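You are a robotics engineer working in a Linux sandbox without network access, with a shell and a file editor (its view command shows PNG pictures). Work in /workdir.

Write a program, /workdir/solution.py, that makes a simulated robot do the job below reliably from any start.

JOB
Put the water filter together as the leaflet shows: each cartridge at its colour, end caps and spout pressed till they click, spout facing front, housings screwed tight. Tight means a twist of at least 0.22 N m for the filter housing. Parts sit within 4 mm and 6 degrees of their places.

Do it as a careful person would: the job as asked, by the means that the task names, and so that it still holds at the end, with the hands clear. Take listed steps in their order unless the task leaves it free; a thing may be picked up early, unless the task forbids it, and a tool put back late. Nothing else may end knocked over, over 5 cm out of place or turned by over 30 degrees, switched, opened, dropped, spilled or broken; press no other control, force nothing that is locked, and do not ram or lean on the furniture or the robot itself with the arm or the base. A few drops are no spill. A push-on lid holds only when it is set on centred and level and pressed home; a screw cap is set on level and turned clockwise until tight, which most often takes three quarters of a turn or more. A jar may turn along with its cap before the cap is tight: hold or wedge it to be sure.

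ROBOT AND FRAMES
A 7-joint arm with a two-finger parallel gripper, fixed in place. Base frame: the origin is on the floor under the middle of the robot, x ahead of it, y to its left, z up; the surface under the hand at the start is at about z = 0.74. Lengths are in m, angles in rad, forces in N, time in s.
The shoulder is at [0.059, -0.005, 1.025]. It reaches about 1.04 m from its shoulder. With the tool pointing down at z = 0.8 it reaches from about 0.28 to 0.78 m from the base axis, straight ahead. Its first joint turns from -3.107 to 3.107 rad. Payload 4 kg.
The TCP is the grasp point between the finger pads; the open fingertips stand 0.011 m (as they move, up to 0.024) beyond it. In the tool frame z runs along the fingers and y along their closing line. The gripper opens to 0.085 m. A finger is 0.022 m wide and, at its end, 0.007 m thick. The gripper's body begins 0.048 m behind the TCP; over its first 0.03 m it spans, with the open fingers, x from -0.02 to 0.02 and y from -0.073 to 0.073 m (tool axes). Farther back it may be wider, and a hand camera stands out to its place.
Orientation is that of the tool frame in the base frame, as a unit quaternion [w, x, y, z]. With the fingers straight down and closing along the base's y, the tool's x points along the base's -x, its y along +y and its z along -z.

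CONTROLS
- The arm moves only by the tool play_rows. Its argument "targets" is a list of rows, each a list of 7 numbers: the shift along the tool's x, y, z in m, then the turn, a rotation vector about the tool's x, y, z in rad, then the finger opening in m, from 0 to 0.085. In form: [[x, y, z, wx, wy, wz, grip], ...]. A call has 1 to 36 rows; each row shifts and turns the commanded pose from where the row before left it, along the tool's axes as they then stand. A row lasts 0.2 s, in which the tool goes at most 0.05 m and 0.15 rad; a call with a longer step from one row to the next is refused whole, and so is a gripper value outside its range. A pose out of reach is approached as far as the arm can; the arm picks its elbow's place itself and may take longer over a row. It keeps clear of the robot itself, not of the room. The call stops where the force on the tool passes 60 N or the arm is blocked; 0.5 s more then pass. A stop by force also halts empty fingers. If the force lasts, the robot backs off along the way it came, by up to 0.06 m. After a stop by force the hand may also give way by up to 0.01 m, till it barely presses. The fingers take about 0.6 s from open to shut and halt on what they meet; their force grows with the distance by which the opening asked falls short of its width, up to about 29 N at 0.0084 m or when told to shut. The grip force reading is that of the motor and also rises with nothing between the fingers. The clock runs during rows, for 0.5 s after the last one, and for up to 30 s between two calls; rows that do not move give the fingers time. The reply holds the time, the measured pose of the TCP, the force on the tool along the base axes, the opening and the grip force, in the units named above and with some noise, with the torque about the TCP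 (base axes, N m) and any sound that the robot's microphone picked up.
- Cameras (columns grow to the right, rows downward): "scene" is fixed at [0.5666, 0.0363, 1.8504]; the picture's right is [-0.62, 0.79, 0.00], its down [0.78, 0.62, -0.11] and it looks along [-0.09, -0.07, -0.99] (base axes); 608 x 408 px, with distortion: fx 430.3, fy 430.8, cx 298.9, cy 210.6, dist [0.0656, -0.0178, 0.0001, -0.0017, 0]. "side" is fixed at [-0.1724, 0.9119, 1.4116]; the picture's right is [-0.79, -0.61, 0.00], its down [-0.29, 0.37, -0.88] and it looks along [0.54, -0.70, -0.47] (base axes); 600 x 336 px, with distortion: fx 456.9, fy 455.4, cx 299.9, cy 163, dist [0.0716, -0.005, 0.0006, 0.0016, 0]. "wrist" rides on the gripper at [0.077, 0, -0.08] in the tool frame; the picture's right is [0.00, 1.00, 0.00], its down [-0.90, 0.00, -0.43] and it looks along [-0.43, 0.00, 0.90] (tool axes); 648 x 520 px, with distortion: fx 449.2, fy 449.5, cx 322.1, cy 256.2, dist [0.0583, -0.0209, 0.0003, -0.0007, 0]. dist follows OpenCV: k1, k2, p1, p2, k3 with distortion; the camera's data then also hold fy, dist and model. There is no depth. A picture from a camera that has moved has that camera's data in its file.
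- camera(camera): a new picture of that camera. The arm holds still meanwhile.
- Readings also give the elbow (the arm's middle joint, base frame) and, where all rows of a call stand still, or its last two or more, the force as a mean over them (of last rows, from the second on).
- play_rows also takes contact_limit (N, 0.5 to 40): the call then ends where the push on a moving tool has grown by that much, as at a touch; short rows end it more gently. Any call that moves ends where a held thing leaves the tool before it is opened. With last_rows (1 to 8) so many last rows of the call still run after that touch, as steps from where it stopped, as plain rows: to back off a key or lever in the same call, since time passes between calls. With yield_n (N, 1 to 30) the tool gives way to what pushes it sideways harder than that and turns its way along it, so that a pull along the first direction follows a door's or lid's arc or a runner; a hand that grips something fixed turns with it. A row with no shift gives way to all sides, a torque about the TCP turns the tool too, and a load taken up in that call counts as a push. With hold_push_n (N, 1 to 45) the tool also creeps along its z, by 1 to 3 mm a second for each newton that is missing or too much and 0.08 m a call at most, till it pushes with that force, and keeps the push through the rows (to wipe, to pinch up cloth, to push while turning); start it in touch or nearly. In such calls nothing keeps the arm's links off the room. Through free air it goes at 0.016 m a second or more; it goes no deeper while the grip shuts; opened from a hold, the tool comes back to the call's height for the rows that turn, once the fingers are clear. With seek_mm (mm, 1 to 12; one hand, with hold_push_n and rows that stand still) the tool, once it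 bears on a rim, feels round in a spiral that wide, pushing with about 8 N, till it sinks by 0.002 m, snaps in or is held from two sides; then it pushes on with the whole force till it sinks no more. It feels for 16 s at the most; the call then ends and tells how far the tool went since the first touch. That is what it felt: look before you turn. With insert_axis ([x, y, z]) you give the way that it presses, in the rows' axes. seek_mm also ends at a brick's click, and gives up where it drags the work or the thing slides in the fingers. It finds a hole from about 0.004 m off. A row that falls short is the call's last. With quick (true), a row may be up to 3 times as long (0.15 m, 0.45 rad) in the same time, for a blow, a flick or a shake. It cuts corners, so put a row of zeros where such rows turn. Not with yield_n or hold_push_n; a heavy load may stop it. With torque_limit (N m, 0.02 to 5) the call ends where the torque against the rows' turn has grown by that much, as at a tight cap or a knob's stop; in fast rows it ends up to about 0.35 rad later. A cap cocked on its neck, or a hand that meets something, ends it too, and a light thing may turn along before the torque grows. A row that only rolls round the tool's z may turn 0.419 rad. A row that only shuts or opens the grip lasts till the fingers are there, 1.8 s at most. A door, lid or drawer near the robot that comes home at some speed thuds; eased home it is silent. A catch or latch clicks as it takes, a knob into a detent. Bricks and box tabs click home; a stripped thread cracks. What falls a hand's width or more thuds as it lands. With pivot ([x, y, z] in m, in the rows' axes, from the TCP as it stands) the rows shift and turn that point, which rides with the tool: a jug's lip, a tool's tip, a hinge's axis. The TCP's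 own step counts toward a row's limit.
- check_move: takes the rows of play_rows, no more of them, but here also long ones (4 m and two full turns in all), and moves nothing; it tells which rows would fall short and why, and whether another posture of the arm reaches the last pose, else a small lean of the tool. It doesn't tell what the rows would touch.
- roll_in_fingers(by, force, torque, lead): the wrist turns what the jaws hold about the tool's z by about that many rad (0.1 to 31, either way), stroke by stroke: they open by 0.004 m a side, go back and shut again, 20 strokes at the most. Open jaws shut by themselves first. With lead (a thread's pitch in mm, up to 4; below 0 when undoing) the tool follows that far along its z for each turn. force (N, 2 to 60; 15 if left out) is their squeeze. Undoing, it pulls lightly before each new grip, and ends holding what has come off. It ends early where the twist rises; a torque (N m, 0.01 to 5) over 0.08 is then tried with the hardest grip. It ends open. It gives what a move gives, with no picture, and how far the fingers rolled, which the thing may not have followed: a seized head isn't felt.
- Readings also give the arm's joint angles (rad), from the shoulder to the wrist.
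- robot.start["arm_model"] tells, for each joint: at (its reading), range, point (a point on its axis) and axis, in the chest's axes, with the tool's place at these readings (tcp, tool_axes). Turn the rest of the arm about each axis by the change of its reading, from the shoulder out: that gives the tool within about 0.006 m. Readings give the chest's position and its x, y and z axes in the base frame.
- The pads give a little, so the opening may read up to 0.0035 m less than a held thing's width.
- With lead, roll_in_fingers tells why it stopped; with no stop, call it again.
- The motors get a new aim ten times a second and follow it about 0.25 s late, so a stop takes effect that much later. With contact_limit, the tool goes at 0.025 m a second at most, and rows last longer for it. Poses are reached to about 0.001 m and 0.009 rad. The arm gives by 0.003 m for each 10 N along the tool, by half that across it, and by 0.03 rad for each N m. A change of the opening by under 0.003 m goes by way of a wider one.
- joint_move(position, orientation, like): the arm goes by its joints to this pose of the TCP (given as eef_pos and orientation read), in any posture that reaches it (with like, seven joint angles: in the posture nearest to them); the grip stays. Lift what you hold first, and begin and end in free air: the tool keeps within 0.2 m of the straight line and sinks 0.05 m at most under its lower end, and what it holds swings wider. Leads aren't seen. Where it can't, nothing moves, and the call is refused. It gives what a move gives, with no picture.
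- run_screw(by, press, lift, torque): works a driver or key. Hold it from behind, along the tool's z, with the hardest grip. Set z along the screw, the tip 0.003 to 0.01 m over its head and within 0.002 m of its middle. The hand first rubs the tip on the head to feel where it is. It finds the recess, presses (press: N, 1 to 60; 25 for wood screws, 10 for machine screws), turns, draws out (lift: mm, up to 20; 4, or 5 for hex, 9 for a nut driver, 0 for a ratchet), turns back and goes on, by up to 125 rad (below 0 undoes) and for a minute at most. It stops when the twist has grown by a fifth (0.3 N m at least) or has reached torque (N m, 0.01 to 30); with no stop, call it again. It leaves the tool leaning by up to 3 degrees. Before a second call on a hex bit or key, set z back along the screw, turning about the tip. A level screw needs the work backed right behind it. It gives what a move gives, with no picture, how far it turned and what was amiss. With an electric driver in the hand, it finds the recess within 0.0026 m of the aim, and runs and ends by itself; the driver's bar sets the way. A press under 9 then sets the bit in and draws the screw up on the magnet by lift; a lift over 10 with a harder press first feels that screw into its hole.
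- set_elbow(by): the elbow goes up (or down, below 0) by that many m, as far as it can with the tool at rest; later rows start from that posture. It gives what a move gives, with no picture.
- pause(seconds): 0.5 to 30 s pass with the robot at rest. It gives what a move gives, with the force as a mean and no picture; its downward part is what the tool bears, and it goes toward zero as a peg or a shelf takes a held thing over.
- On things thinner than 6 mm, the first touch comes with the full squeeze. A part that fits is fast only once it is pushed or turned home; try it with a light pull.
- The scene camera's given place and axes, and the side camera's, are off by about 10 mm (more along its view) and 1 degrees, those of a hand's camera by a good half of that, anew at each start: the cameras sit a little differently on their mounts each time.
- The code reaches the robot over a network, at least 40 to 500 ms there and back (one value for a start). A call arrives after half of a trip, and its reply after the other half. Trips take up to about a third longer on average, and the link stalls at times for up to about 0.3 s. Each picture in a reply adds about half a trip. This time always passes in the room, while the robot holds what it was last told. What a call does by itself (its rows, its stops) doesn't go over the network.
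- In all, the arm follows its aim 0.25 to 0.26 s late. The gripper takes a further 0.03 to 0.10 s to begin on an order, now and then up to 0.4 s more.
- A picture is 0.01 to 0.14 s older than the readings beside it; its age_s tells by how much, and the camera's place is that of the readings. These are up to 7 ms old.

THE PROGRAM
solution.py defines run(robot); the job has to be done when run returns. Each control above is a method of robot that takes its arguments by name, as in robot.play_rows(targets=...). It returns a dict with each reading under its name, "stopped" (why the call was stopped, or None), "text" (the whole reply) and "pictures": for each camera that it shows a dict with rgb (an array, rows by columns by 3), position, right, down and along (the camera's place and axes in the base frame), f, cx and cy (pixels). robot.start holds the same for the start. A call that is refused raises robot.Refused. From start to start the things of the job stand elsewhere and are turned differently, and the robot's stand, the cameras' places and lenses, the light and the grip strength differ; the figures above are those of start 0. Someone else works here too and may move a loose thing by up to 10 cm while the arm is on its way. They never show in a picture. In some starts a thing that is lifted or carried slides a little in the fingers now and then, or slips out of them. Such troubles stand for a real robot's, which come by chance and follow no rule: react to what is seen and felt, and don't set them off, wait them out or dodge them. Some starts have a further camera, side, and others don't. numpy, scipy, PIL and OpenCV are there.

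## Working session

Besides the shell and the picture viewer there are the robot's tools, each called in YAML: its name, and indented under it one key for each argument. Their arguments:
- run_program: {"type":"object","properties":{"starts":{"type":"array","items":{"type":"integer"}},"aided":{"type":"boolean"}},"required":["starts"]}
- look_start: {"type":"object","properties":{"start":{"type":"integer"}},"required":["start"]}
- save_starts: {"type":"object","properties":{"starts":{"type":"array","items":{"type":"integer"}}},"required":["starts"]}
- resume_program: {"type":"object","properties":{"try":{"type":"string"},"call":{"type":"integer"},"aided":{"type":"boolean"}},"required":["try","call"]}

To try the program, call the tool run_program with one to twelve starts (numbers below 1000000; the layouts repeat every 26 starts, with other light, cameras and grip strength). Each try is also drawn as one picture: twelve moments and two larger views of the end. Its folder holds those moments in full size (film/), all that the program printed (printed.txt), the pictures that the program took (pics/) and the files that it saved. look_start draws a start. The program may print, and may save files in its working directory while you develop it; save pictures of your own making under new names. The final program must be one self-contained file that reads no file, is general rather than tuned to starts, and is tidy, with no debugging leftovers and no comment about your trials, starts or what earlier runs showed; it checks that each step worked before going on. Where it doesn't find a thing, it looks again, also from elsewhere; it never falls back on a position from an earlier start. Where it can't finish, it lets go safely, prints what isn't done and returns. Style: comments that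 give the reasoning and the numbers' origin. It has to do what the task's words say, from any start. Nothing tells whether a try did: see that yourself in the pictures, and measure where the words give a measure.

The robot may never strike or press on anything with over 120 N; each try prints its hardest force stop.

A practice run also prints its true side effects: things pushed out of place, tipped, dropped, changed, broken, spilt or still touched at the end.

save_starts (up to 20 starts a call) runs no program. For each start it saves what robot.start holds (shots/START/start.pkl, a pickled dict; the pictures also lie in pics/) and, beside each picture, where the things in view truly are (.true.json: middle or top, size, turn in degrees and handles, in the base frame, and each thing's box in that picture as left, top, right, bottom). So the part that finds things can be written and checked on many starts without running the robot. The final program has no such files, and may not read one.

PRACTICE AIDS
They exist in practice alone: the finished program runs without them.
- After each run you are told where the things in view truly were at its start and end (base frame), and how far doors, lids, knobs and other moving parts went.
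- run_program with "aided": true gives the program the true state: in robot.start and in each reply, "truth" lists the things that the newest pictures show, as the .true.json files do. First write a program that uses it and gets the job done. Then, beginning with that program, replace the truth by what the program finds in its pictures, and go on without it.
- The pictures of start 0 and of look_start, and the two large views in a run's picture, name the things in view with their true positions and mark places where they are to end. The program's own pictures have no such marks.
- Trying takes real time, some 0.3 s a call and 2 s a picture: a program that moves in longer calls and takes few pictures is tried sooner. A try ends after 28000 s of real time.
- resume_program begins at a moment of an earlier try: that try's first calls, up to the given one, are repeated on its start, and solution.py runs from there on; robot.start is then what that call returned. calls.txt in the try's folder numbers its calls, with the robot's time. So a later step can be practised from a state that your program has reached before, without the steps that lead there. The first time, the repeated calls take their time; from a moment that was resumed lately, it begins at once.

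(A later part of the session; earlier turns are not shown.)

```bash
cd /workdir && cat src/f_bench.py src/g_find.py
```

```text
# ---------------------------------------------------------------- what stands where

GOOD_FIT = 0.45         # a part in its place has over half of its visible outline on edges
TRUE_WORTH = 1.15       # search score and fit add up to 1.3 or more for a true part, and to under 1 for shadows and the like
CHROME_BONUS = 0.2      # streaks in the chrome draw its edges off, so that its scores are this much lower
NEEDED = {GASKET: 3, CAP: 3, HOUSING: 3, SPOUT: 1, **{kind: 1 for kind in CARTRIDGES.values()}}


@dataclass(eq=False)
class Part:
    kind: Kind
    pose: np.ndarray
    state: str = "loose"        # or "held", or "fitted"

    @property
    def upright(self):
        return lean(self.pose) < 10 * DEG

    @property
    def centre(self):
        return carry(self.pose, middle(self.kind))


class Bench:
    """The places of the base, the parts and the other things, as last seen."""

    def __init__(self):
        self.base = self.leaflet = self.block = self.rest = None
        self.parts = []
        self.bare = []          # spots that showed nothing but table

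    @property
    def table(self):
        return TABLE if self.base is None else self.base[2, 3] - PLATE_THICK

    def loose(self, kind=None):
        return [p for p in self.parts if p.state == "loose" and kind in (None, p.kind)]

    def missing(self, kind):
        return NEEDED[kind] - sum(p.kind is kind for p in self.parts)

    def middle(self):
        return carry(self.base, [sum(PLATE_X) / 2, 0, 0])

    def socket(self, colour):
        return self.base @ pose([SOCKET_X[colour], 0, 0])

    def port(self):
        """Where the spout belongs: its bow points to the labelled front."""
        return self.base @ pose([PORT_X, 0, PORT_HEIGHT], rot_z(-np.pi / 2))

    def seat(self, kind, colour):
        """Where a round part belongs: a housing ends up on its gasket."""
        return raised(self.socket(colour), {CAP: CARTRIDGE_BODY, HOUSING: GASKET.height}.get(kind, 0))

    def in_seat(self, part, colour):
        """A cap that has not clicked, or a housing that is not screwed on, stands up to 12 mm high."""
        seat, spare = self.seat(part.kind, colour), 0.012 if part.kind in (CAP, HOUSING) else 0.003
        belongs = part.kind in (GASKET, CARTRIDGES[colour], CAP, HOUSING)
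        return belongs and part.upright and apart(part.pose, seat) < 0.004 and -0.003 < part.pose[2, 3] - seat[2, 3] < spare

    def fitted(self, kind, colour):
        return next((p for p in self.parts if p.kind is kind and p.state == "fitted" and apart(p.pose, self.socket(colour)) < 0.01), None)

    def in_port(self, part):
        return part.kind is SPOUT and part.upright and apart(part.pose, self.port()) < 0.01

    def sheet(self):
        return box(self.leaflet @ pose(axes=rot([0, np.arctan2(SHEET_BACK, SHEET_HEIGHT), 0])), (-0.005, 0.02),
                   (-SHEET_HALF - 0.005, SHEET_HALF + 0.005), (0, np.hypot(SHEET_BACK, SHEET_HEIGHT) + 0.005))

    def plate(self):
        return box(self.base, PLATE_X, PLATE_Y, (-PLATE_THICK, 0), floor=True)

    def board(self):
        x, y = REST_HALF
        return box(self.rest, (-x, x), (-y, y), (0, REST_BOARD), floor=True)

    def solids(self, without=(), spare=0.0):
        """Everything to keep clear of; loose parts are widened by spare."""
        solids = [box(pose([0, 0, self.table]), (-2, 2), (-2, 2), (-1, 0), floor=True)]
        if self.base is not None:
            solids += [self.plate(), post(self.port(), PORT_RADIUS, -PORT_HEIGHT, 0, floor=True)]
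            solids += [post(self.socket(colour), NECK_RADIUS, 0, NECK_HEIGHT, floor=True) for colour in SOCKET_X]
        if self.leaflet is not None:
            solids += [self.sheet(), box(self.leaflet, (SHEET_BACK, SHEET_FOOT), (-SHEET_HALF, SHEET_HALF), (0, SHEET_HEIGHT))]
        if self.block is not None:
            solids.append(box(self.block, BLOCK_X, BLOCK_Y, (0, BLOCK_HEIGHT), floor=True))
        if self.rest is not None:
            solids.append(self.board())
            solids += [box(self.rest @ pose([i * REST_PITCH, 0, 0]), (-RAILS_HALF, RAILS_HALF), (-REST_HALF[1], REST_HALF[1]),
                           (0, REST_HEIGHT), floor=True) for i in (-1, 0, 1)]
        for part in self.parts:
            if part not in without and part.state != "held":
                for solid in part_solids(part.kind, part.pose):
                    solid.half[:2] += spare if part.state == "loose" else 0
                    solids.append(solid)
        return solids

    def bodies(self, parts):
        return [solid.corners() for part in parts for solid in part_solids(part.kind, part.pose)]

    def blockers(self, views, place, colour, without=()):
        """The bodies that would spoil an outline at this place: those before it, and those of its colour."""
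        def spoils(part):
            before = any(np.linalg.norm(part.centre - v.place) < np.linalg.norm(place - v.place) for v in views)
            return before or part.kind.colour == colour or part.state == "held"

        return self.bodies([part for part in self.parts if part not in without and spoils(part)])

    # The base

    def fit_base(self, views, start, spread, reach, mount=None):
        empty = all(p.state == "loose" for p in self.parts)
        return fit_outlines(views, base_pieces(empty), start, [spread, spread, spread if mount is not None else 0, 0, 0, 5 * spread],
                            reach, blockers=self.bodies(self.parts), mount=mount)

    def move_base(self, base):
        """The base stands loose on the table; what is on it goes along."""
        for part in self.parts:
            if part.state == "fitted" or self.in_port(part):
                part.pose = base @ inverse(self.base) @ part.pose
        self.base = base

    def check_base(self, views):
        """Tells whether the base is still in its place. One picture errs by 0.5 mm, so only more counts as a shift."""
        fit = self.fit_base(views, self.base, 0.002, 0.004)
        if fit.quality > 0.75 and np.dot(separation(fit.pose, self.base), [1, 0.1]) > 0.0012:
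            self.move_base(fit.pose)
        return fit.quality > 0.6 or fit.seen < 0.1

    def find_base(self, views):
        """Its outline fits either way round, so both are tried: the labels and sockets decide."""
        (score, rough), = search(views, base_probes(), self.table + PLATE_THICK, np.arange(0, 360, 3) * DEG)
        view = min(views, key=lambda v: np.linalg.norm(v.project(rough[:3, 3]) - v.centre))
        fits = [self.fit_base([view], start, 0.01, 0.008) for start in (rough, rough @ pose([sum(PLATE_X), 0, 0], rot_z(np.pi)))]
        best = max(fits, key=lambda fit: fit.quality)
        return best.pose if score > 0.5 and best.quality > GOOD_FIT else None

    # The other things. In the search a true pattern scores about twice as much as the best look-alike.

    def covers(self):
        """What hides the table, or could be taken for a part on it."""
        return [solid.corners() for solid in [self.plate()] + ([] if self.leaflet is None else [self.sheet()])]

    def find_leaflet(self, views):
        (score, place), = search(views, leaflet_probes(), self.table, np.arange(-60, 61, 3) * DEG, blockers=[self.plate().corners()])
        if score > 0.6:
            self.leaflet = place

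    def find_rest(self, views):
        (score, place), = search(views, rest_probes(), self.table, np.arange(0, 180, 2) * DEG, blockers=self.covers())
        if score > 0.4:
            self.rest = place

    def fit_block(self, views, start, spread):
        blockers = self.blockers(views, start[:3, 3], "pale", without=self.loose(SPOUT))
        return fit_outlines(views, BLOCK_PIECES, start, [spread, spread, 0, 0, 0, 15 * spread], spread, blockers=blockers)

    def find_block(self, views):
        """The spout is first found by the block that it stands in, whose edges show far better than chrome."""
        probes = block_probes() + [(colour, weight, points + UP * BLOCK_HEIGHT) for colour, weight, points in spout_probes()]
        found = search(views, probes, self.table, np.arange(0, 360, 4) * DEG, blockers=self.covers(), count=3, gap=0.1)
        fits = [(score, self.fit_block(views, rough, 0.008)) for score, rough in found]
        score, fit = max(fits, key=lambda entry: entry[0] + 2 * entry[1].quality)
        if score > 0.8 and fit.quality > GOOD_FIT:
            self.block = fit.pose
            self.parts.append(Part(SPOUT, raised(self.block, BLOCK_HEIGHT) @ pose(axes=rot([0, LEAN_IN_BLOCK, 0]))))

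    def fit_in_place(self, views, part, spread, rise=0.0):
        """Fit a part that may have shifted but keeps its attitude."""
        blockers = self.blockers(views, part.centre, part.kind.colour, [part])
        return fit_outlines(views, part_pieces(part.kind, not part.upright), part.pose, [spread, spread, rise, 0, 0, 0], spread, blockers=blockers)

    def has_room(self, part):
        """No two parts are in the same place."""
        return all(np.linalg.norm(part.centre - p.centre) > 0.025 for p in self.parts if p.kind is part.kind and p.state != "held")

    def find_standing(self, views, kind):
        """Add the missing parts of a kind that stand on the table, or lie on the gaskets' rest."""
        found = []
        for level in (0, REST_HEIGHT) if kind is GASKET and self.rest is not None else (0,):
            for score, rough in search(views, part_probes(kind), self.table + level, blockers=self.covers(), count=self.missing(kind) + 3):
                on_rest = self.rest is not None and self.board().distance(np.r_[rough[:2, 3], self.table]) < 0.005
                if on_rest == bool(level):
                    fit = self.fit_in_place(views, Part(kind, rough), 0.006)
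                    found.append((score + fit.quality, fit.pose))
        for worth, place in sorted(found, key=lambda entry: -entry[0]):
            if worth > TRUE_WORTH and self.missing(kind) and all(apart(place, p.pose) > 0.8 * (kind.radius + p.kind.radius) for p in self.parts):
                self.parts.append(Part(kind, place))

    def find_bare(self, views):
        """Spots in easy reach with 0.1 m of plain table all round."""
        around = rings([(0.02, 0), (0.06, 0), (0.1, 0)], 12)
        spots = [np.r_[SHOULDER[:2], self.table] + rot_z(a) @ [out, 0, 0]
                 for a in np.arange(-55, 56, 5) * DEG for out in np.arange(0.44, 0.69, 0.04)]
        masks = [view.clear() for view in views]

        def wood_share(spot):
            pixels = [view.project(spot + around)[None] for view in views]
            return np.max([sample(v.colour("wood"), p) * sample(m, p) for v, m, p in zip(views, masks, pixels)], 0).mean()

        self.bare = [spot for spot in spots if wood_share(spot) > 0.85] or self.bare

    def free_spots(self, part, count):
        """The roomiest bare spots, best those that are near the part and at mid reach."""
        solids = self.solids([part])[1:]
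        ranked = sorted(self.bare, key=lambda spot: 0.1 * np.linalg.norm((spot - part.centre)[:2])
                        + 0.3 * abs(np.linalg.norm((spot - SHOULDER)[:2]) - 0.56) - min(0.15, *(s.distance(spot) for s in solids)))
        spots = []
        for spot in ranked:
            if len(spots) < count and min(s.distance(spot) for s in solids) > 0.07 and all(np.linalg.norm(spot - other) > 0.1 for other in spots):
                spots.append(spot)
        return spots

    def take_stock(self, views):
        """Find everything as it is laid out at first; tells whether every part is accounted for."""
        self.parts = []
        self.find_leaflet(views)
        self.find_rest(views)
        self.find_bare(views)
        for kind in NEEDED:
            self.find_block(views) if kind is SPOUT else self.find_standing(views, kind)
        return not any(self.missing(kind) for kind in NEEDED)

    def refit(self, part, views):
        """Fit a loose part near where it was last seen; gives the fit, and corrects the part's place if that is good."""
        if self.in_port(part):
            return self.fit_base(views, self.base, 0.002, 0.004)
        if part.kind is SPOUT and part.upright:
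            fit = self.fit_block(views, self.block, 0.005)
            if fit.quality > GOOD_FIT:
                part.pose, self.block = fit.pose @ inverse(self.block) @ part.pose, fit.pose
            return fit
        fit = self.fit_in_place(views, part, 0.005)
        fit.quality += CHROME_BONUS * (part.kind is SPOUT)
        # A leaning part was fitted in three close pictures, which one picture can't better by less than 2 mm.
        if fit.quality > GOOD_FIT and (part.upright or apart(fit.pose, part.pose) > 0.002):
            part.pose = fit.pose
        return fit

    # Parts that have fallen or been moved

    def sightings(self, views, kind):
        """The likeliest places of a missing part, standing or lying, on the table or on the base."""
        attitudes = [(90, 90), (90, 270)] if kind is SPOUT else [(0,), (55 if kind is GASKET else 90,)]
        blockers = self.covers()[1:] + self.bodies(p for p in self.parts if p.kind.colour == kind.colour or kind.colour in ("white", "black", "chrome"))
        places = []
        for score, frame in search_tumbled(views, kind, self.table + np.array([0, PLATE_THICK / 2, PLATE_THICK]), attitudes, None, blockers, 3):
            part = Part(kind, frame)
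            if score > 0.25 and self.has_room(part) and all(np.linalg.norm(part.centre - place) > 0.06 for place in places):
                places.append(part.centre)
        return places[:3]

    def identify(self, views, kind, place):
        """Add the part that close pictures show near this place, whichever way it lies; tells whether there is one."""
        if kind is SPOUT:
            attitudes = [(pitch, side + roll) for pitch in (70, 90, 110) for side in (90, 270) for roll in (-40, -20, 0, 20, 40)]
        else:
            attitudes = [(pitch,) for pitch in (0, 25, 50, 70, 90)]
        levels = np.arange(0, 0.05, 0.008).tolist() + [PLATE_THICK + CARTRIDGE_BODY] * (kind is CAP)
        blockers = self.blockers(views, place, kind.colour)
        starts, found = [], []
        for score, frame in search_tumbled(views, kind, self.table + np.array(levels), attitudes, place, blockers):
            if len(starts) < 5 and all(np.dot(separation(frame, other), [1, 0.02]) > 0.008 for _, other in starts):
                starts.append((score, frame))
        for score, frame in starts:
            # The search can't tell one end of a round part from the other; the outlines can.
            for start in [frame] if kind in (GASKET, SPOUT) else [frame, turned(frame, middle(kind), [np.pi, 0, 0])]:
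                fit = fit_outlines(views, part_pieces(kind, True), start, [0.006] * 3 + [0.2, 0.2, 0.2 * (kind is SPOUT)], 0.006,
                                   start[:3, :3], blockers, pivot=middle(kind))
                worth = score + fit.quality + 2 * CHROME_BONUS * (kind is SPOUT)
                # Most things come to rest standing or lying flat.
                rank = fit.quality + 0.3 * score + 0.05 * (abs(np.sin(2 * lean(fit.pose))) < 0.2)
                if worth > TRUE_WORTH and self.has_room(Part(kind, fit.pose)):
                    found.append((rank + (0.3 * band_score(views, fit.pose) if kind is HOUSING else 0), fit.pose))
        if not found:
            return False
        part = Part(kind, max(found, key=lambda entry: entry[0])[1])
        if kind is GASKET and lean(part.pose) > np.pi / 2:
            part.pose = turned(part.pose, middle(kind), [np.pi, 0, 0])
        if part.upright:
            part.pose = pose(part.centre - middle(kind))
            part.pose = self.fit_in_place(views, part, 0.002, 0.002).pose
            part.pose = raised(part.pose, max(0, self.table - part.pose[2, 3]))
        if any(self.in_seat(part, colour) for colour in SOCKET_X):
            part.state = "fitted"
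        self.parts.append(part)
        return True


# ---------------------------------------------------------------- getting about, and finding everything

MOVED_BY_OTHERS = 0.1
SLIDE = 0.025           # room under a carried part, should it slide down in the fingers


class Finder:
    """Takes the hand round the table and keeps the bench up to date."""

    def __init__(self, robot):
        self.arm, self.bench = Arm(robot), Bench()
        self.part = None                # what the fingers hold,
        self.grip = None                # how,
        self.hole = None                # and the hole that the spout was last drawn from
        self.surveyed = False           # the camera is calibrated, and the table has been looked over
        self.fresh = True               # nothing has been handled since all things were last seen

    @property
    def held(self):
        """The held part's pose in the tool frame."""
        return inverse(self.grip.tool)

    def travel(self, goal, spare=0.0, descend=True):
        arm, bench = self.arm, self.bench
        points = hand_skin(arm.opening)
        if self.part:
            points = np.vstack([hand_skin(self.grip.width), carry(self.held, skin(self.part.kind))])
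        for last_try in (False, True):
            a, b = route(arm.ordered, goal, points, bench.solids(), bench.solids(spare=spare), SLIDE if self.part else 0)
            arm.move(a)
            arm.move(b, path=swing)
            arm.raise_elbow()
            if last_try or not arm.twisted:
                break
            arm.untwist()
        if descend:
            arm.move(goal)

    def look(self):
        view = self.arm.look()
        if self.part:
            self.part.pose = view.tool @ self.held
        return view

    def look_at(self, point, distance, yaw, tilt, aside=0.0):
        """A picture from as near this viewpoint as the arm can get with room to spare."""
        solids = self.bench.solids(spare=0.03)
        options = [(abs(y - yaw) + 2 * abs(t - tilt) + 6 * (d - distance), camera_pose(point, d, y, t, aside))
                   for d in distance + np.arange(0, 0.3, 0.04) for y in yaw + np.arange(-60, 61, 15) * DEG
                   for t in tilt + np.arange(-40, 51, 10) * DEG]
        for _, tool in sorted(options, key=lambda option: option[0]):
            if strain(tool) < 0.8 and posture(tool)[1] > 0.45 and clearances([tool], hand_skin(OPEN), solids)[0] > 0.03:
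                self.travel(tool, MOVED_BY_OTHERS)
                return self.look()
        raise Trouble("there is no place to look from")

    def overview(self, bearings, out=0.6):
        """Pictures straight down from 0.59 m over the table: each spans 0.85 by 0.68 m."""
        views = []
        for around in bearings:
            self.travel(within_reach(overview_pose(around * DEG, out)))
            views.append(self.look())
        return views

    def wider_overview(self):
        """From other places, and out to the table's edges."""
        return self.overview([60, 20, -20, -60], 0.42) + self.overview([-45, -15, 15, 45], 0.72)

    def set_out(self):
        arm, bench = self.arm, self.bench
        arm.untwist()
        views = self.overview([0])
        arm.wood = views[0].wood
        views += self.overview([-35, 35])
        bench.base = bench.find_base(views)
        if bench.base is None:
            views += self.wider_overview()
            bench.base = bench.find_base(views)
        if bench.base is None:
            raise Trouble("the base was not found")
        # Only these two stand high enough to be in the way of the calibration.
        bench.find_leaflet(views)
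        bench.find_block(views)
        self.calibrate(views)
        if not bench.take_stock(views):
            bench.take_stock(views + self.wider_overview())
        self.surveyed = True

    def calibrate(self, overviews):
        """The camera sits some 7 mm and 0.6 degrees off its nominal seat; views of the base from all round tell how."""
        arm, bench = self.arm, self.bench
        views = [self.look_at(bench.middle(), distance, yaw * DEG, tilt * DEG)
                 for distance, yaw, tilt in ((0.3, 75, 20), (0.3, 0, 45), (0.24, 0, 5), (0.3, -75, 20))]
        fit = bench.fit_base(views + overviews[:1], bench.base, 0.01, 0.015, mount=arm.mount)
        if fit.quality < 0.75:
            raise Trouble("the camera could not be calibrated on the base")
        arm.mount, bench.base = fit.mount, fit.pose
        for view in overviews:
            view.set_mount(arm.mount)

    def look_round(self):
        """Something is not as it was: go up, see what is still in its place, and hunt for the rest."""
        arm, bench = self.arm, self.bench
        arm.opening = arm.opening if self.part else OPEN
        views = self.overview([-35, 0, 35] if bearing(arm.tool[:3, 3]) < 0 else [35, 0, -35])
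        if not bench.check_base(views):
            base = bench.find_base(views)
            if base is None:
                raise Trouble("the base was not found again")
            bench.move_base(base)
            bench.check_base([self.look_at(bench.middle(), 0.4, yaw * DEG, 20 * DEG) for yaw in (-60, 60)])
        bench.find_leaflet(views)
        bench.find_rest(views)
        bench.find_bare(views)
        for part in bench.loose():
            fit = bench.refit(part, views)
            if fit.quality < GOOD_FIT and fit.seen > 0:
                bench.parts.remove(part)
        if not self.hunt(views):
            self.hunt(views + self.wider_overview())
        if bench.missing(SPOUT) and self.hole is not None:
            # It lies nowhere, so it has dropped back; the fingers will tell if not.
            bench.parts.append(Part(SPOUT, self.hole))
        self.fresh = True

    def hunt(self, views):
        """Look closely at whatever might be a missing part; tells whether all are found."""
        bench = self.bench
        if bench.missing(SPOUT) and self.hole is None:
            bench.find_block(views)
        for kind in NEEDED:
            for place in bench.sightings(views, kind) if bench.missing(kind) else ():
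                if bench.missing(kind):
                    with suppress(Trouble):
                        self.examine(kind, place)
        return not any(bench.missing(kind) for kind in NEEDED)

    def examine(self, kind, place, supposed=None):
        """Three close pictures, some 40 degrees apart, give a part's pose however it lies; that replaces a supposed one."""
        try:
            views = [self.look_at(place, 0.3, 0, tilt * DEG, aside) for tilt, aside in ((5, 0.11), (40, 0), (5, -0.11))]
        finally:
            self.bench.parts = [part for part in self.bench.parts if part is not supposed]
        if not self.bench.identify(views, kind, place):
            raise Trouble(f"the {kind.name} can't be made out where it should be")

    def look_before_reaching(self, target):
        """Correct a part's place from a new picture, and make sure that those round it have not moved."""
        bench, view = self.bench, self.look()
        for part in bench.loose():
            if part is target or not self.fresh and apart(part.pose, target.pose) < 2 * MOVED_BY_OTHERS:
                before = part.pose
                fit = bench.refit(part, [view])
                if fit.seen > 0.15 and fit.quality < GOOD_FIT if part is target else fit.seen > 0.6 and fit.quality < 0.3:
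                    bench.parts.remove(part)
                    raise Trouble(f"the {part.kind.name} is not where it was")
                # Seen at the picture's edge, a neighbour is placed less well than it was.
                if part is not target and part.kind is not SPOUT:
                    part.pose = before
```

```bash
cd /workdir && cat src/h_handle.py
```

```text
# ---------------------------------------------------------------- picking up and setting down

ALL_ROUND = np.arange(0, 360, 15) * DEG
SPOUT_LIFT = PEG_LENGTH + 0.01


def any_way_round(seat, extra=0):
    """The poses that a round part may take in its seat, as (extra cost, pose)."""
    return [(extra, seat @ pose(axes=rot_z(yaw))) for yaw in ALL_ROUND]


def table_seats(kind, down, spots, extra=0):
    """The poses at these spots in which a part rests on the table, with this direction of its own frame downwards."""
    axes = turn_onto(down, -UP)
    # The fingertips may reach under a gasket, and then touch down first.
    resting = pose(UP * (lowest(kind, down) + 0.008 * (kind is GASKET)) - axes @ middle(kind) * [1, 1, 0], axes)
    seats = [frame @ resting for spot in spots for _, frame in any_way_round(pose(spot))]
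    # A part that lies across the line to the shoulder is the easiest to stand up.
    return [(extra + 2 * abs(frame[:3, 2] @ unit((frame[:3, 3] - SHOULDER) * [1, 1, 0])), frame) for frame in seats]


def lying_side(kind, tool_axes):
    """The side of a part that comes to lie on the table, if the hand is to stay above it."""
    return unit(tool_axes[:, 2] * ([0, 1, 0] if kind is SPOUT else [1, 1, 0]))


class Handler(Finder):
    """Chooses grips, takes parts up, brings them to their seats and lets them go."""

    def __init__(self, robot):
        super().__init__(robot)
        self.failed = []                # tool poses at which a grip came to nothing

    # Choosing a grip. Options are (extra cost, [(extra cost, grip)], the seats for a given grip).

    def obstacles(self, part, frame):
        """All but the part itself and those that it is stacked on at this frame."""
        return self.bench.solids([part] + [p for p in self.bench.parts if p.state == "fitted" and apart(p.pose, frame) < 0.02])

    def best_release(self, part, seats, grip, lift, slack=1.0):
        """The one of a part's possible poses in its seat that suits the arm best, as (cost, pose)."""
        solids, grip = self.obstacles(part, seats[0][1]), grip._replace(opening=grip.width + 0.01)
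        return min(((extra + awkwardness(part.kind, frame, grip, lift, solids, slack), frame) for extra, frame in seats),
                   key=lambda option: option[0])

    def choose_grip(self, part, options, lift):
        """The grip that suits both ends of the way best, and its seats. Of each option only the easiest grip is followed up."""
        solids = self.obstacles(part, part.pose)

        def effort(extra, grip):
            repeats = sum(np.dot(separation(part.pose @ grip.tool, tool), [1, 0.03]) < 0.015 for tool in self.failed)
            return extra + 3 * repeats + awkwardness(part.kind, part.pose, grip, 0.02, solids)

        best, best_cost = None, np.inf
        for extra, grips, seats in sorted(options, key=lambda option: option[0]):
            if extra < best_cost and grips:
                cost, grip = min(((extra + effort(*entry), entry[1]) for entry in grips), key=lambda entry: entry[0])
                if cost < best_cost and seats(grip):
                    cost += self.best_release(part, seats(grip), grip, lift, 0.0)[0]
                    if cost < best_cost:
                        best, best_cost = (grip, seats(grip)), cost
        if best is None:
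            raise Trouble(f"the hand can't get at the {part.kind.name}")
        return best

    def upright_options(self, part, seats):
        """The part stays upright, so one tilt of the hand serves both ends."""
        kind = part.kind
        if kind is SPOUT:
            # With the camera on the bow's side, the bow hides the collar.
            return [(2 * tilt ** 2 + (yaw == 0), [(0, top_grip(kind, yaw, tilt, 0))], lambda _: seats)
                    for tilt in np.arange(-40, 56, 5) * DEG for yaw in (0, np.pi)]
        # Only on its rest can the fingertips reach under a gasket.
        return [(2 * tilt ** 2 + (floor > kind.tip_floor), [(0, top_grip(kind, yaw, tilt, floor)) for yaw in ALL_ROUND], lambda _: seats)
                for tilt in np.arange(0, 56, 5) * DEG for floor in {kind.tip_floor, max(kind.tip_floor, 0.0012)}]

    def righting_options(self, part):
        """A fallen part is gripped across its axis, and the hand leans one way to take it and the other way to stand it up.

        If that can't be done where it lies, or it is upside down, it is first laid at a better spot.
        """
        kind, down = part.kind, -part.pose[2, :3]
        spots, solids, body = self.bench.free_spots(part, 3), self.bench.solids([part]), part_solids(kind, np.eye(4))
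        standing = self.spout_rests(part, True) if kind is SPOUT else table_seats(kind, -UP, spots)

        def lying(grip):
            return table_seats(kind, lying_side(kind, grip.tool[:3, :3]), spots)

        def grips(all_axes, holds, to_stand):
            found = []
            for axes in all_axes:
                if abs(axes[:, 1] @ down) < 0.55 and axes[:, 2] @ down > 0.42:
                    side = lying_side(kind, axes)
                    floor = (-UP, 0.001 - kind.tip_floor) if to_stand else (side, lowest(kind, side) - 0.001)
                    for rank, (level, width) in enumerate(holds):
                        grip, cover = side_grip(part, level, width, axes, floor, solids)
                        if grip and clearances([grip.tool], hand_skin(grip.opening), body)[0] > 0.001:
                            found.append((0.5 * rank + 3 * (1 - cover) + 2 * abs(axes[:, 1] @ down), grip))
            return found

        options = []
        for tilt in np.arange(-175, 180, 10) * DEG:
            across = [hand_axes(heading(down) + yaw, tilt) for yaw in ALL_ROUND]
            if abs(tilt) < 66 * DEG:
                options.append((0, grips(across, kind.side_holds, True), lambda _: standing))
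            if abs(np.sin(tilt)) > 0.4 and kind is not GASKET:
                options.append((12, grips(across, kind.side_holds, False), lying))
            if kind is CAP:
                # A cap is short enough to be taken by its ends as well.
                by_ends = [rot_z(tilt) @ hand_axes(0, np.pi / 2) @ rot_z(roll) for roll in (np.pi / 2, -np.pi / 2)]
                options.append((12, grips(by_ends, [(kind.height / 2, kind.height)], False), lying))
        return options

    def spout_rests(self, spout, anywhere=False):
        """Where the spout can stand unlatched and be taken anew: in the port, unless its bow points at the housings, or in the block."""
        bench = self.bench
        seats = [(4 + abs(yaw), bench.port() @ pose(axes=rot_z(yaw))) for yaw in np.arange(-45, 226, 15) * DEG if yaw or anywhere]
        if anywhere and bench.block is not None:
            seats += any_way_round(raised(bench.block, BLOCK_HEIGHT), 8)
        solids = bench.solids([spout])
        grips = [top_grip(SPOUT, yaw, tilt, 0) for yaw in (0, np.pi) for tilt in np.arange(-30, 51, 10) * DEG]
        return [(extra, frame) for extra, frame in seats if any(awkwardness(SPOUT, frame, grip, SPOUT_LIFT, solids) < np.inf for grip in grips)]

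    # Picking up

    def pick(self, kind, seats, lift):
        """Take up the nearest part of a kind, with a grip that will also do at its seat."""
        for _ in range(5):
            if not self.bench.loose(kind):
                raise Trouble(f"no {kind.name} was found")
            # Fallen parts come first, before the base fills up round them.
            part = min(self.bench.loose(kind), key=lambda p: (p.upright, np.linalg.norm(p.pose[:3, 3] - SHOULDER)))
            upright = part.upright
            grip, goals = self.choose_grip(part, self.upright_options(part, seats) if upright else self.righting_options(part), lift)
            self.take(part, grip)
            self.arm.move(raised(self.arm.ordered, 0.02), 0.01)
            if upright:
                return
            if kind is SPOUT and lean(goals[0][1]) < DEG:
                self.rest_spout(self.line_up(goals, SPOUT_LIFT))
            else:
                self.set_down(goals)
        raise Trouble(f"the {kind.name} could not be stood up")

    def take(self, part, grip):
        arm, kind = self.arm, part.kind

        def before():
            return backed_off(kind, part.pose, part.pose @ grip.tool, grip.width)

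        arm.opening = grip.opening
        self.travel(before(), MOVED_BY_OTHERS, descend=False)
        self.look_before_reaching(part)
        for _ in range(3):
            if np.dot(separation(arm.ordered, before()), [1, 0.05]) < 0.003:
                break
            self.travel(before())
            self.look_before_reaching(part)
        self.fresh = False
        try:
            if arm.feel(part.pose @ grip.tool, 4):
                raise Trouble(f"the fingers met something on the way to the {kind.name}")
            self.grasp(part, grip)
        except Trouble:
            self.failed.append(part.pose @ grip.tool)
            self.bench.parts.remove(part)
            raise

    def grasp(self, part, grip):
        """Close on a part. The finger that touches first may rock a gasket, which is then let down and taken again."""
        arm, kind = self.arm, part.kind
        for _ in range(3):
            arm.set_fingers(grip.width + 0.005)
            arm.set_fingers(0)
            width = arm.width
            if abs(width - grip.width) > 0.004:
                arm.set_fingers(grip.opening)
                raise Trouble(f"the fingers closed to {width * 1000:.0f} mm on the {kind.name}")
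            view = self.look()
            frame = standing = view.tool @ between_pads(kind, inverse(view.tool) @ part.pose)
            if kind is GASKET and part.upright:
                fit = self.fit_held(view, kind, standing)
                frame = fit.pose if fit.quality > GOOD_FIT else standing
            if lean(inverse(standing) @ frame) < 2.5 * DEG:
                break
        if kind is SPOUT and part.upright:
            self.hole = part.pose
        self.part, self.grip, part.state = part, grip._replace(tool=inverse(frame) @ view.tool), "held"

    # Watching the hold

    def gripping(self):
        """Empty fingers shut to nothing."""
        return self.part is not None and self.arm.width > 0.004

    def check_width(self):
        if abs(self.arm.width - self.grip.width) > 0.005:
            raise Trouble(f"the {self.part.kind.name} has slipped from its hold")

    def seen_at(self, tool, frame):
        """Take note that the held part is at this frame while the tool is at that one."""
        self.grip = self.grip._replace(tool=inverse(frame) @ tool)
        self.part.pose = frame

    def fit_held(self, view, kind, start):
        """Flat pads keep a cylinder's attitude, and its weight only slides it down. A thin ring is free in every way."""
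        closing = view.tool[:3, 1]
        axes = np.c_[unit(np.cross(closing, UP)), unit(closing * [1, 1, 0]), UP]
        spread = [0.002, 0.0005, 0.003, 0.1, 0.05, 0] if kind is GASKET else [0.0001, 0.0004, 0.003, 0, 0, 0]
        fit = fit_outlines([view], part_pieces(kind), start, spread, 0.003, axes, pivot=middle(kind))
        # Farther than this it has caught some other outline.
        shift, turn = separation(start, fit.pose)
        return fit if shift < 0.012 and turn < 20 * DEG else Fit(start, 0.0, fit.seen)

    def check_hold(self, view):
        """Follow a round part that has slid in the fingers; tells whether it has."""
        self.check_width()
        kind, start = self.part.kind, view.tool @ self.held
        if kind is SPOUT:
            return False
        others = [raised(start, -drop) for drop in np.arange(-0.005, min(kind.height + 0.005, 0.04), 0.004)]
        if kind is GASKET:
            others += [turned(start, middle(kind), self.grip.tool[:3, 1] * angle * DEG) for angle in (-36, -24, -12, 12, 24, 36)]
        fit = self.fit_held(view, kind, start)
        other = max((self.fit_held(view, kind, frame) for frame in others), key=lambda fit: fit.quality)
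        fit = other if other.quality > fit.quality + 0.1 else fit
        slid = fit.quality > GOOD_FIT and np.dot(separation(start, fit.pose), [1, 0.01]) > 0.0012
        if slid:
            self.seen_at(view.tool, fit.pose)
        return slid

    def sound_spout(self, frame):
        """The spout can swing in the fingers, and its peg hangs 0.16 m under them.

        Seen edge on, only the grey top of its collar tells of that, and only before the plain table. If that has
        moved or is hidden, the peg is touched down there: that gives the depth, which the picture can't.
        """
        arm, bench = self.arm, self.bench
        solids, stands = bench.solids()[1:], []
        for shift in rings([(0.07, 0), (0.1, 0), (0.14, 0)], 12):
            stand = raised(pose(shift) @ frame, bench.table + PEG_LENGTH - frame[2, 3])
            collar = carry(stand, UP * COLLAR_HEIGHT) + UP * SLIDE
            sight = unit(collar - (stand @ self.grip.tool @ CAMERA)[:3, 3])
            if min(s.distance(np.array([stand[:3, 3], collar + 0.04 * sight, collar + 0.08 * sight])).min() for s in solids) > 0.025:
                stands.append((10 * np.linalg.norm(shift), stand))
        cost, stand = self.best_release(self.part, stands, self.grip, SLIDE) if stands else (np.inf, None)
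        if cost == np.inf:
            return
        self.travel(raised(stand, SLIDE + 0.005) @ self.grip.tool, MOVED_BY_OTHERS)
        self.check_width()
        swung = self.swing_of_spout(self.look())
        if swung is not None and abs(swung) < 0.5 * DEG:
            return
        if arm.feel(raised(stand, -0.015) @ self.grip.tool, 2.5):
            self.check_width()
            hanging = arm.tool @ self.held
            self.seen_at(arm.tool, raised(hanging, bench.table + PEG_LENGTH - hanging[2, 3]))
        arm.move(raised(arm.ordered, 0.01), 0.01)
        view = self.look()
        seen = turned(self.part.pose, grip_spot(SPOUT), [0, self.swing_of_spout(view) or 0, 0])
        self.seen_at(view.tool, raised(seen, self.part.pose[2, 3] - seen[2, 3]))

    def swing_of_spout(self, view):
        """By what angle the spout has swung about its grip on the bow, or None if its collar doesn't show."""
        start, spot = self.part.pose, grip_spot(SPOUT)
        fits = [fit_outlines([view], [COLLAR_TOP], turned(start, spot, [0, angle * DEG, 0]), [0, 0.0005, 0, 0, 0.03, 0], 0.002,
                             start[:3, :3], pivot=spot) for angle in np.r_[0, -12:12.1:1.5]]
        # Its far half is all that shows, so a true fit scores about 0.5, and others up to 0.3.
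        fit = max(fits, key=lambda fit: fit.quality + 0.1 * (fit is fits[0]))
        return rotvec(start[:3, :3].T @ fit.pose[:3, :3])[1] if fit.quality > 0.33 and self.grip.tool[2, 3] > BOW_LEVEL else None

    # Setting down

    def line_up(self, seats, lift):
        """Hold the part this high over its seat, check both, and give the pose that it is to take there."""
        bench, first = self.bench, self.bench.base
        for turn in range(4):
            held, base = self.held, bench.base
            cost, frame = self.best_release(self.part, [(extra, base @ inverse(first) @ seat) for extra, seat in seats], self.grip, lift)
            if cost == np.inf:
                break
            if self.part.kind is SPOUT and turn == 0:
                self.sound_spout(frame)
                continue
            self.travel(within_reach(raised(frame, lift + SLIDE) @ self.grip.tool), MOVED_BY_OTHERS)
            view = self.look()
            self.check_hold(view)
            if not bench.check_base([view]):
                raise Trouble("the base is not where it was")
            if np.dot(separation(held, self.held), [1, 0.05]) < 0.005:
                return bench.base @ inverse(base) @ frame
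        raise Trouble(f"the hand can't set the {self.part.kind.name} down as it holds it")

    def lower(self, frame, entry, limit, done):
        """Lower the part to this pose, into an opening that begins entry above it.

        done tells from the part's height over that pose whether it went in. A part that has landed on the
        rim is lifted and tried where the opening is now likeliest: the play is about 1 mm, so each miss rules
        out a disc of that radius. Errors are largest along the pads, and now and then several times the usual.
        """
        arm, kind, held = self.arm, self.part.kind, self.held
        along = unit(np.cross(UP, (frame @ self.grip.tool)[:3, 1]))
        steps = lattice(np.arange(-55, 56) * 0.0003, np.arange(-12, 13) * 0.0003, [0])
        offsets = steps @ np.array([along, np.cross(UP, along), UP])
        chance = prior = (1 + (steps[:, 0] / 0.002) ** 2) ** -1.2 * np.exp(-0.5 * (steps[:, 1] / 0.001) ** 2)
        for _ in range(50 if kind is SPOUT else 12):
            aim = pose(offsets[ndimage.gaussian_filter(chance.reshape(-1, 25), 2).argmax()]) @ frame
            for height in (entry + 0.004, -0.004):
                if arm.feel(raised(aim, height) @ self.grip.tool, limit):
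                    break
            self.check_width()
            landed = (arm.tool @ self.held - frame)[:3, 3]
            if done(landed[2]):
                return
            chance = chance * (0.1 + 0.9 * ramp(np.linalg.norm((offsets - landed)[:, :2], axis=1), 0.0005, 0.0013))
            if kind is SPOUT and landed[2] > entry + 0.002:
                self.seen_at(arm.tool, raised(arm.tool @ self.held, entry - landed[2]))
            arm.move(raised(arm.ordered, 0.008 + max(0, entry - landed[2])), 0.01)
            if kind is not SPOUT and self.check_hold(self.look()):
                chance = prior
            if separation(held, self.held)[1] > 8 * DEG:
                break
        raise Trouble(f"the {kind.name} did not go in")

    def let_go(self, frame, state):
        arm, part, width = self.arm, self.part, self.grip.width
        part.pose, part.state, self.part = frame, state, None
        arm.set_fingers(max(width, arm.width) + 0.01)
        arm.move(backed_off(part.kind, frame, arm.ordered, width), 0.015)
        return part

    def set_down(self, seats):
        """Set the part on the table by feel, and see how it has settled."""
        cost, frame = self.best_release(self.part, seats, self.grip, 0.03) if seats else (np.inf, None)
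        if cost == np.inf:
            raise Trouble(f"there is no room to set the {self.part.kind.name} down")
        self.travel(within_reach(raised(frame, 2 * SLIDE) @ self.grip.tool), MOVED_BY_OTHERS)
        for height in (SLIDE, -0.015):
            if self.arm.feel(raised(frame, height) @ self.grip.tool, 3):
                break
        part = self.let_go(frame, "loose")
        self.examine(part.kind, part.centre, part)

    def rest_spout(self, frame):
        """Stand the spout in a hole. 10 mm up, even the 4 mm that lower() adds stay short of the port's catch."""
        self.lower(raised(frame, 0.01), PEG_LENGTH - 0.01, 3, lambda height: height < 0.002)
        in_port = apart(frame, self.bench.port()) < 0.01
        self.hole = raised(frame, 0.0015 * in_port) @ pose(axes=rot([0, LEAN_IN_PORT if in_port else LEAN_IN_BLOCK, 0]))
        self.let_go(self.hole, "loose")

    def put_down(self):
        """Get rid of the held part, upright if that can be done, else as it hangs."""
        kind, spots = self.part.kind, self.bench.free_spots(self.part, 3)
        if kind is SPOUT:
            self.rest_spout(self.line_up(self.spout_rests(self.part, True), SPOUT_LIFT))
        else:
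            hanging = -(self.arm.tool @ self.held)[2, :3]
            self.set_down(table_seats(kind, -UP, spots) + table_seats(kind, hanging, spots, 10))

    def stand_clear(self):
        """Go straight up, which frees open fingers and a held part alike."""
        arm = self.arm
        arm.aim = arm.reading
        if self.part and not self.gripping():
            self.bench.parts.remove(self.part)
            self.part = None
        if self.part is None:
            arm.set_fingers(arm.width + 0.005)
        low = tip_level(arm.tool, arm.width) if self.part is None else carry(arm.tool @ self.held, skin(self.part.kind))[:, 2].min()
        with suppress(Trouble):
            arm.move(raised(arm.ordered, max(0.01, self.bench.table + 0.16 - low)), 0.02)
        arm.raise_elbow()
        if arm.twisted or abs(arm.joints[6]) > 2.7:
            arm.untwist()
```

```bash
cd /workdir && cat src/i_steps.py; cat ld.py; cat tf5.py; cat lg.sh; cat st.py
```

```text
# ---------------------------------------------------------------- the leaflet's steps

TIGHT = 0.35            # N m: well over the 0.22 asked for, and under the 0.5 at which the base begins to slide
TRIES = 8


class Job(Handler):
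    """Each step can be taken up again after trouble: it first looks up whether its part is already in its seat."""

    def bring(self, kind, seats, lift):
        if self.part is None:
            self.pick(kind, seats, lift)
        return self.line_up(seats, lift)

    def confirm(self, part, seat):
        """Make sure from a picture, and if need be from two more, that a released part sits in its seat."""
        bench, part.pose = self.bench, seat
        for more in ((), (-50, 50)):
            views = [self.look_at(part.centre, 0.25, yaw * DEG, 10 * DEG) for yaw in more] or [self.look()]
            fit = bench.fit_in_place(views, part, 0.003, rise=0.002)
            if fit.quality > GOOD_FIT and apart(fit.pose, seat) < 0.003 and abs(fit.pose[2, 3] - seat[2, 3]) < 0.003:
                part.pose = raised(fit.pose, seat[2, 3] - fit.pose[2, 3])
                return
        bench.parts.remove(part)
        raise Trouble(f"the {part.kind.name} does not sit in its place")

    def fit_gasket(self, colour):
        bench = self.bench
        if bench.fitted(GASKET, colour):
            return
        # The fingertips reach under the ring, so it is let go some way over the plate, though well down on the neck.
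        seats = [seat for drop in np.arange(0.006, 0.013, 0.002) for seat in any_way_round(raised(bench.socket(colour), drop), 50 * drop)]
        frame = self.bring(GASKET, seats, NECK_HEIGHT + 0.01)

        def on_neck(height):
            """A ring that catches on the rim tips in the fingers with next to no force, so a picture has to tell."""
            if height < 0.0015:
                self.check_hold(self.look())
            return height < 0.0015 and lean(self.part.pose) < 8 * DEG and self.part.pose[2, 3] < frame[2, 3] + 0.003

        self.lower(frame, bench.base[2, 3] + NECK_HEIGHT - frame[2, 3], 3, on_neck)
        self.confirm(self.let_go(bench.socket(colour), "fitted"), bench.socket(colour))

    def fit_cartridge(self, colour):
        if self.bench.fitted(CARTRIDGES[colour], colour):
            return
        frame = self.bring(CARTRIDGES[colour], any_way_round(self.bench.socket(colour)), NECK_HEIGHT + 0.012)
        self.lower(frame, NECK_HEIGHT, 4, lambda height: height < 0.008)
        self.confirm(self.let_go(frame, "fitted"), self.bench.socket(colour))

    def press_home(self, frame, entry):
        """Lower a snap-in part till it clicks, which takes about 4 N; it gets up to 15 N if it is in but silent."""
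        arm, before = self.arm, self.arm.clicks

        def clicked(height):
            for force in (8, 15):
                if arm.clicks == before and height < entry - 0.0035:
                    arm.feel(raised(arm.ordered, -0.008), force)
            return arm.clicks > before

        self.lower(frame, entry, 4, clicked)

    def fit_cap(self, colour):
        bench, entry = self.bench, NIPPLE[-1][1] - CARTRIDGE_BODY
        frame, cap = raised(bench.fitted(CARTRIDGES[colour], colour).pose, CARTRIDGE_BODY), bench.fitted(CAP, colour)
        if cap:
            # It was found there, so whether it has clicked isn't known: press it with several times the force that takes.
            cap.state = "loose"
            self.take(cap, self.choose_grip(cap, self.upright_options(cap, any_way_round(frame)), 0.01)[0])
            self.arm.feel(raised(self.arm.ordered, -0.02), 15)
        else:
            frame = self.bring(CAP, any_way_round(frame), entry + 0.012)
            self.press_home(frame, entry)
        self.confirm(self.let_go(frame, "fitted"), frame)

    def fit_housing(self, colour):
        bench = self.bench
        if not bench.fitted(HOUSING, colour):
            # It goes down over the capped cartridge and 4 mm over the neck, where the thread begins.
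            entry = CARTRIDGE_BODY + CAP.height - THREAD_START
            frame = self.bring(HOUSING, any_way_round(raised(bench.socket(colour), THREAD_START)), entry + 0.01)
            self.lower(frame, entry, 4, lambda height: height < (NECK_HEIGHT - THREAD_START) / 2)
            self.let_go(frame, "fitted")
        self.screw_tight(bench.fitted(HOUSING, colour), colour)

    def screw_tight(self, housing, colour):
        """Take the housing anew, upright and on its axis, and turn it down till the twist has twice stopped the wrist."""
        arm, bench = self.arm, self.bench
        socket = bench.socket(colour)
        standing = pose(np.r_[socket[:2, 3], housing.pose[2, 3]])
        # The strokes roll the last joint down by up to 2.7 rad, so they begin a little above its middle.
        grip = top_grip(HOUSING, bearing(socket[:3, 3]) + 0.5, 0, 0)
        arm.opening = grip.opening
        self.travel(backed_off(HOUSING, standing, standing @ grip.tool, grip.width))
        if arm.feel(standing @ grip.tool, 4):
            raise Trouble("the fingers met something on the way to the housing")
        # From its first touch the thread takes 3 turns; a stop with next to no turn before it confirms the one before.
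        for _ in range(6):
            stopped = arm.call("roll_in_fingers", by=10, force=20, torque=TIGHT, lead=THREAD_PITCH * 1000)
            arm.aim, arm.opening = arm.reading, min(arm.width, OPEN)
            tight = bool(stopped) and "torque asked" in stopped and arm.reply["fingers rolled"] < 0.2
            if tight:
                break
            arm.wind_wrist(0.3)
        housing.pose = bench.seat(HOUSING, colour)
        arm.move(backed_off(HOUSING, standing, arm.ordered, grip.width), 0.015)
        arm.wind_wrist(np.clip(arm.joints[6], -1, 1))
        if not tight:
            raise Trouble("the housing did not come tight")
        bench.check_base([self.look()])
        self.confirm(housing, bench.seat(HOUSING, colour))

    def fit_spout(self):
        """Once it has clicked the spout won't turn, but before that it can rest in the port.

        Where no grip serves both at the block and facing front, it is set there facing another way, and taken anew.
        """
        arm, bench = self.arm, self.bench
        spout = next((part for part in bench.parts if part.kind is SPOUT), None)
        if spout and spout.state == "fitted":
            raise Trouble("the spout has clicked in askew")
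        for _ in range(3):
            frame = self.bring(SPOUT, [(0, bench.port())] + self.spout_rests(spout), SPOUT_LIFT)
            if separation(frame, bench.port())[1] < 5 * DEG:
                self.press_home(frame, PEG_LENGTH)
                askew = wrap(heading((arm.tool @ self.held)[:, 0]) - heading(bench.port()[:, 0]))
                self.let_go(bench.port(), "fitted")
                if abs(askew) > 6 * DEG:
                    raise Trouble(f"the spout clicked in {askew / DEG:.0f} degrees off the front")
                return
            self.rest_spout(frame)
        raise Trouble("the spout could not be turned to the front")

    def recover(self):
        """A part that is still held is put down, so that it gets a new grip; then everything is looked over."""
        self.stand_clear()
        if self.part:
            with suppress(Trouble):
                self.put_down()
            self.stand_clear()
        if self.surveyed:
            self.look_round()

    def attempt(self, name, step, *arguments):
        """Carry out a step, and take it up again after any trouble; tells whether it is done."""
        for tried in range(TRIES):
            try:
                if tried:
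                    self.recover()
                step(*arguments)
                print(f"done: {name}")
                return True
            except Exception as trouble:        # whatever it is, the arm has to be left in a safe state
                print(f"{name}: {trouble}")
        return False

    def finish(self):
        for action in (self.stand_clear, lambda: self.part and self.put_down(), self.stand_clear):
            try:
                action()
            except Exception as trouble:
                print(f"on leaving: {trouble}")


def run(robot):
    job = Job(robot)
    steps = [("finding the parts", job.set_out)]
    for name, step in (("gasket", job.fit_gasket), ("cartridge", job.fit_cartridge), ("end cap", job.fit_cap), ("housing", job.fit_housing)):
        steps += [(f"{name} at the {colour} label", step, colour) for colour in SOCKET_X]
    steps.append(("spout", job.fit_spout))
    while steps and job.attempt(*steps[0]):
        steps.pop(0)
    job.finish()
    print("NOT done: " + ", ".join(step[0] for step in steps) if steps else "the filter is assembled")
"""load a checkpoint's bench offline"""
from tu import *
import lib
_K={k.name:k for k in (GASKET,CAP,HOUSING,SPOUT,*CARTRIDGES.values())}
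class _U(pickle.Unpickler):
    def persistent_load(s,i): return None if i=='robot' else getattr(lib,i[4:]) if i.startswith('cls:') else _K[i]
def load(path):
    j=_U(open(path,'rb')).load()
    for k,v in dict(failed=[],hole=None,grip=None,surveyed=True).items(): j.__dict__.setdefault(k,v)
    j.bench.__dict__.setdefault('bare',[]); return j
def cks(run): return sorted(glob.glob(f'runs/{run}/ck_*.pkl'),key=lambda f:int(f.split('_')[-1][:-4]))
KN={'sediment':CARTRIDGES['white'],'carbon':CARTRIDGES['black'],'mineral':CARTRIDGES['green'],'gasket':GASKET,'cap':CAP,'filter housing':HOUSING,'spout':SPOUT}
def kind_of(n): return next(k for w,k in KN.items() if w in n)
from ld import *
import time
from multiprocessing import Pool
def scene(d):
    T=pickle.load(open(f'runs/{d}/tumbled.pkl','rb')); R=Run(d+'/'); job=load(cks(d)[-1]); b=job.bench; out=[]
    ov=[R.view(n) for n in T['overviews']]; b.find_bare(ov)
    for p in b.loose():
        f=b.refit(p,ov)
        if f.quality<GOOD_FIT: b.parts.remove(p); out.append('gone %s %.2f'%(p.kind.name,f.quality))
    out.append('%s bare %d missing %s'%(d,len(b.bare),[(k.name[:5],b.missing(k)) for k in NEEDED if b.missing(k)]))
    for kind in NEEDED:
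        if not b.missing(kind): continue
        t0=time.time(); ps=b.sightings(ov,kind); t1=time.time()-t0
        mine=[(t,ns) for t,ns in T['things'] if kind_of(t['name']) is kind and b.has_room(Part(kind,pose(np.array(t['centre'])-middle(kind))))]
        for t,ns in mine:
            c=np.array(t['centre']); e=[np.linalg.norm((p-c)[:2]) for p in ps]; k=int(np.argmin(e)) if e else -1
            ok=b.identify([R.view(n) for n in ns],kind,ps[k] if e and e[k]<.05 else c); p=b.parts[-1]
            bc=carry(p.pose,[.0275,0,.0675] if kind is SPOUT else [0,0,kind.height/2])
            out.append('  %s rank %d off %.0f (%.0fs) '%(kind.name[:7],k,e[k]*1000 if e else -1,t1)+('err %.1f tilt %d/%d %s'%(np.linalg.norm(bc-c)*1000,t['tilt'],lean(p.pose)/DEG,p.state[0]) if ok else 'NOT identified'))
    pickle.dump([(p.kind.name,p.pose,p.state) for p in b.parts]+[b.bare],open(f'runs/{d}/found.pkl','wb'))
    return '\n'.join(out)
if __name__=='__main__':
    cv2.setNumThreads(1)
    print('\n'.join(Pool(2).map(scene,[d[5:] for d in sorted(glob.glob('runs/02[01]_start*'))],1)))
#!/bin/bash
# lg.sh run from to [width]
awk -v a=$2 -v b=$3 '/^#/{n=substr($1,2)+0} n>=a&&n<=b' runs/$1*/log.txt | grep -v "^   bias\| camera " | sed "s/ j=\[[^]]*\]//; s/ mean force:/ mF/; s/('targets', //; s/, /,/g; s/the force on the tool changed by.*as the tool got/TOUCH/" | cut -c1-${4:-700} | awk '/^   off/{printf " OFF %s",$2;next}{printf "\n%s",$0}'; echo
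"""st.py run: one-line summaries per start"""
import sys,glob,re
for d in sorted(glob.glob('runs/%s_*'%sys.argv[1]),key=lambda d:int(d.split('start')[1])):
    L=open(d+'/log.txt').read().split('\n'); n=0; out=[]
    for l in L:
        if l.startswith('#'): n=int(l.split()[0][1:])
        if re.search(sys.argv[2],l): out.append('%d:%s'%(n,re.sub(r' at=\[[^]]*\]|fit_|seen=|, ',lambda m:',' if m.group(0)==', ' else '',l.strip())[:int(sys.argv[3]) if len(sys.argv)>3 else 200]))
    print(d[5:],*out,sep='\n  ')
```

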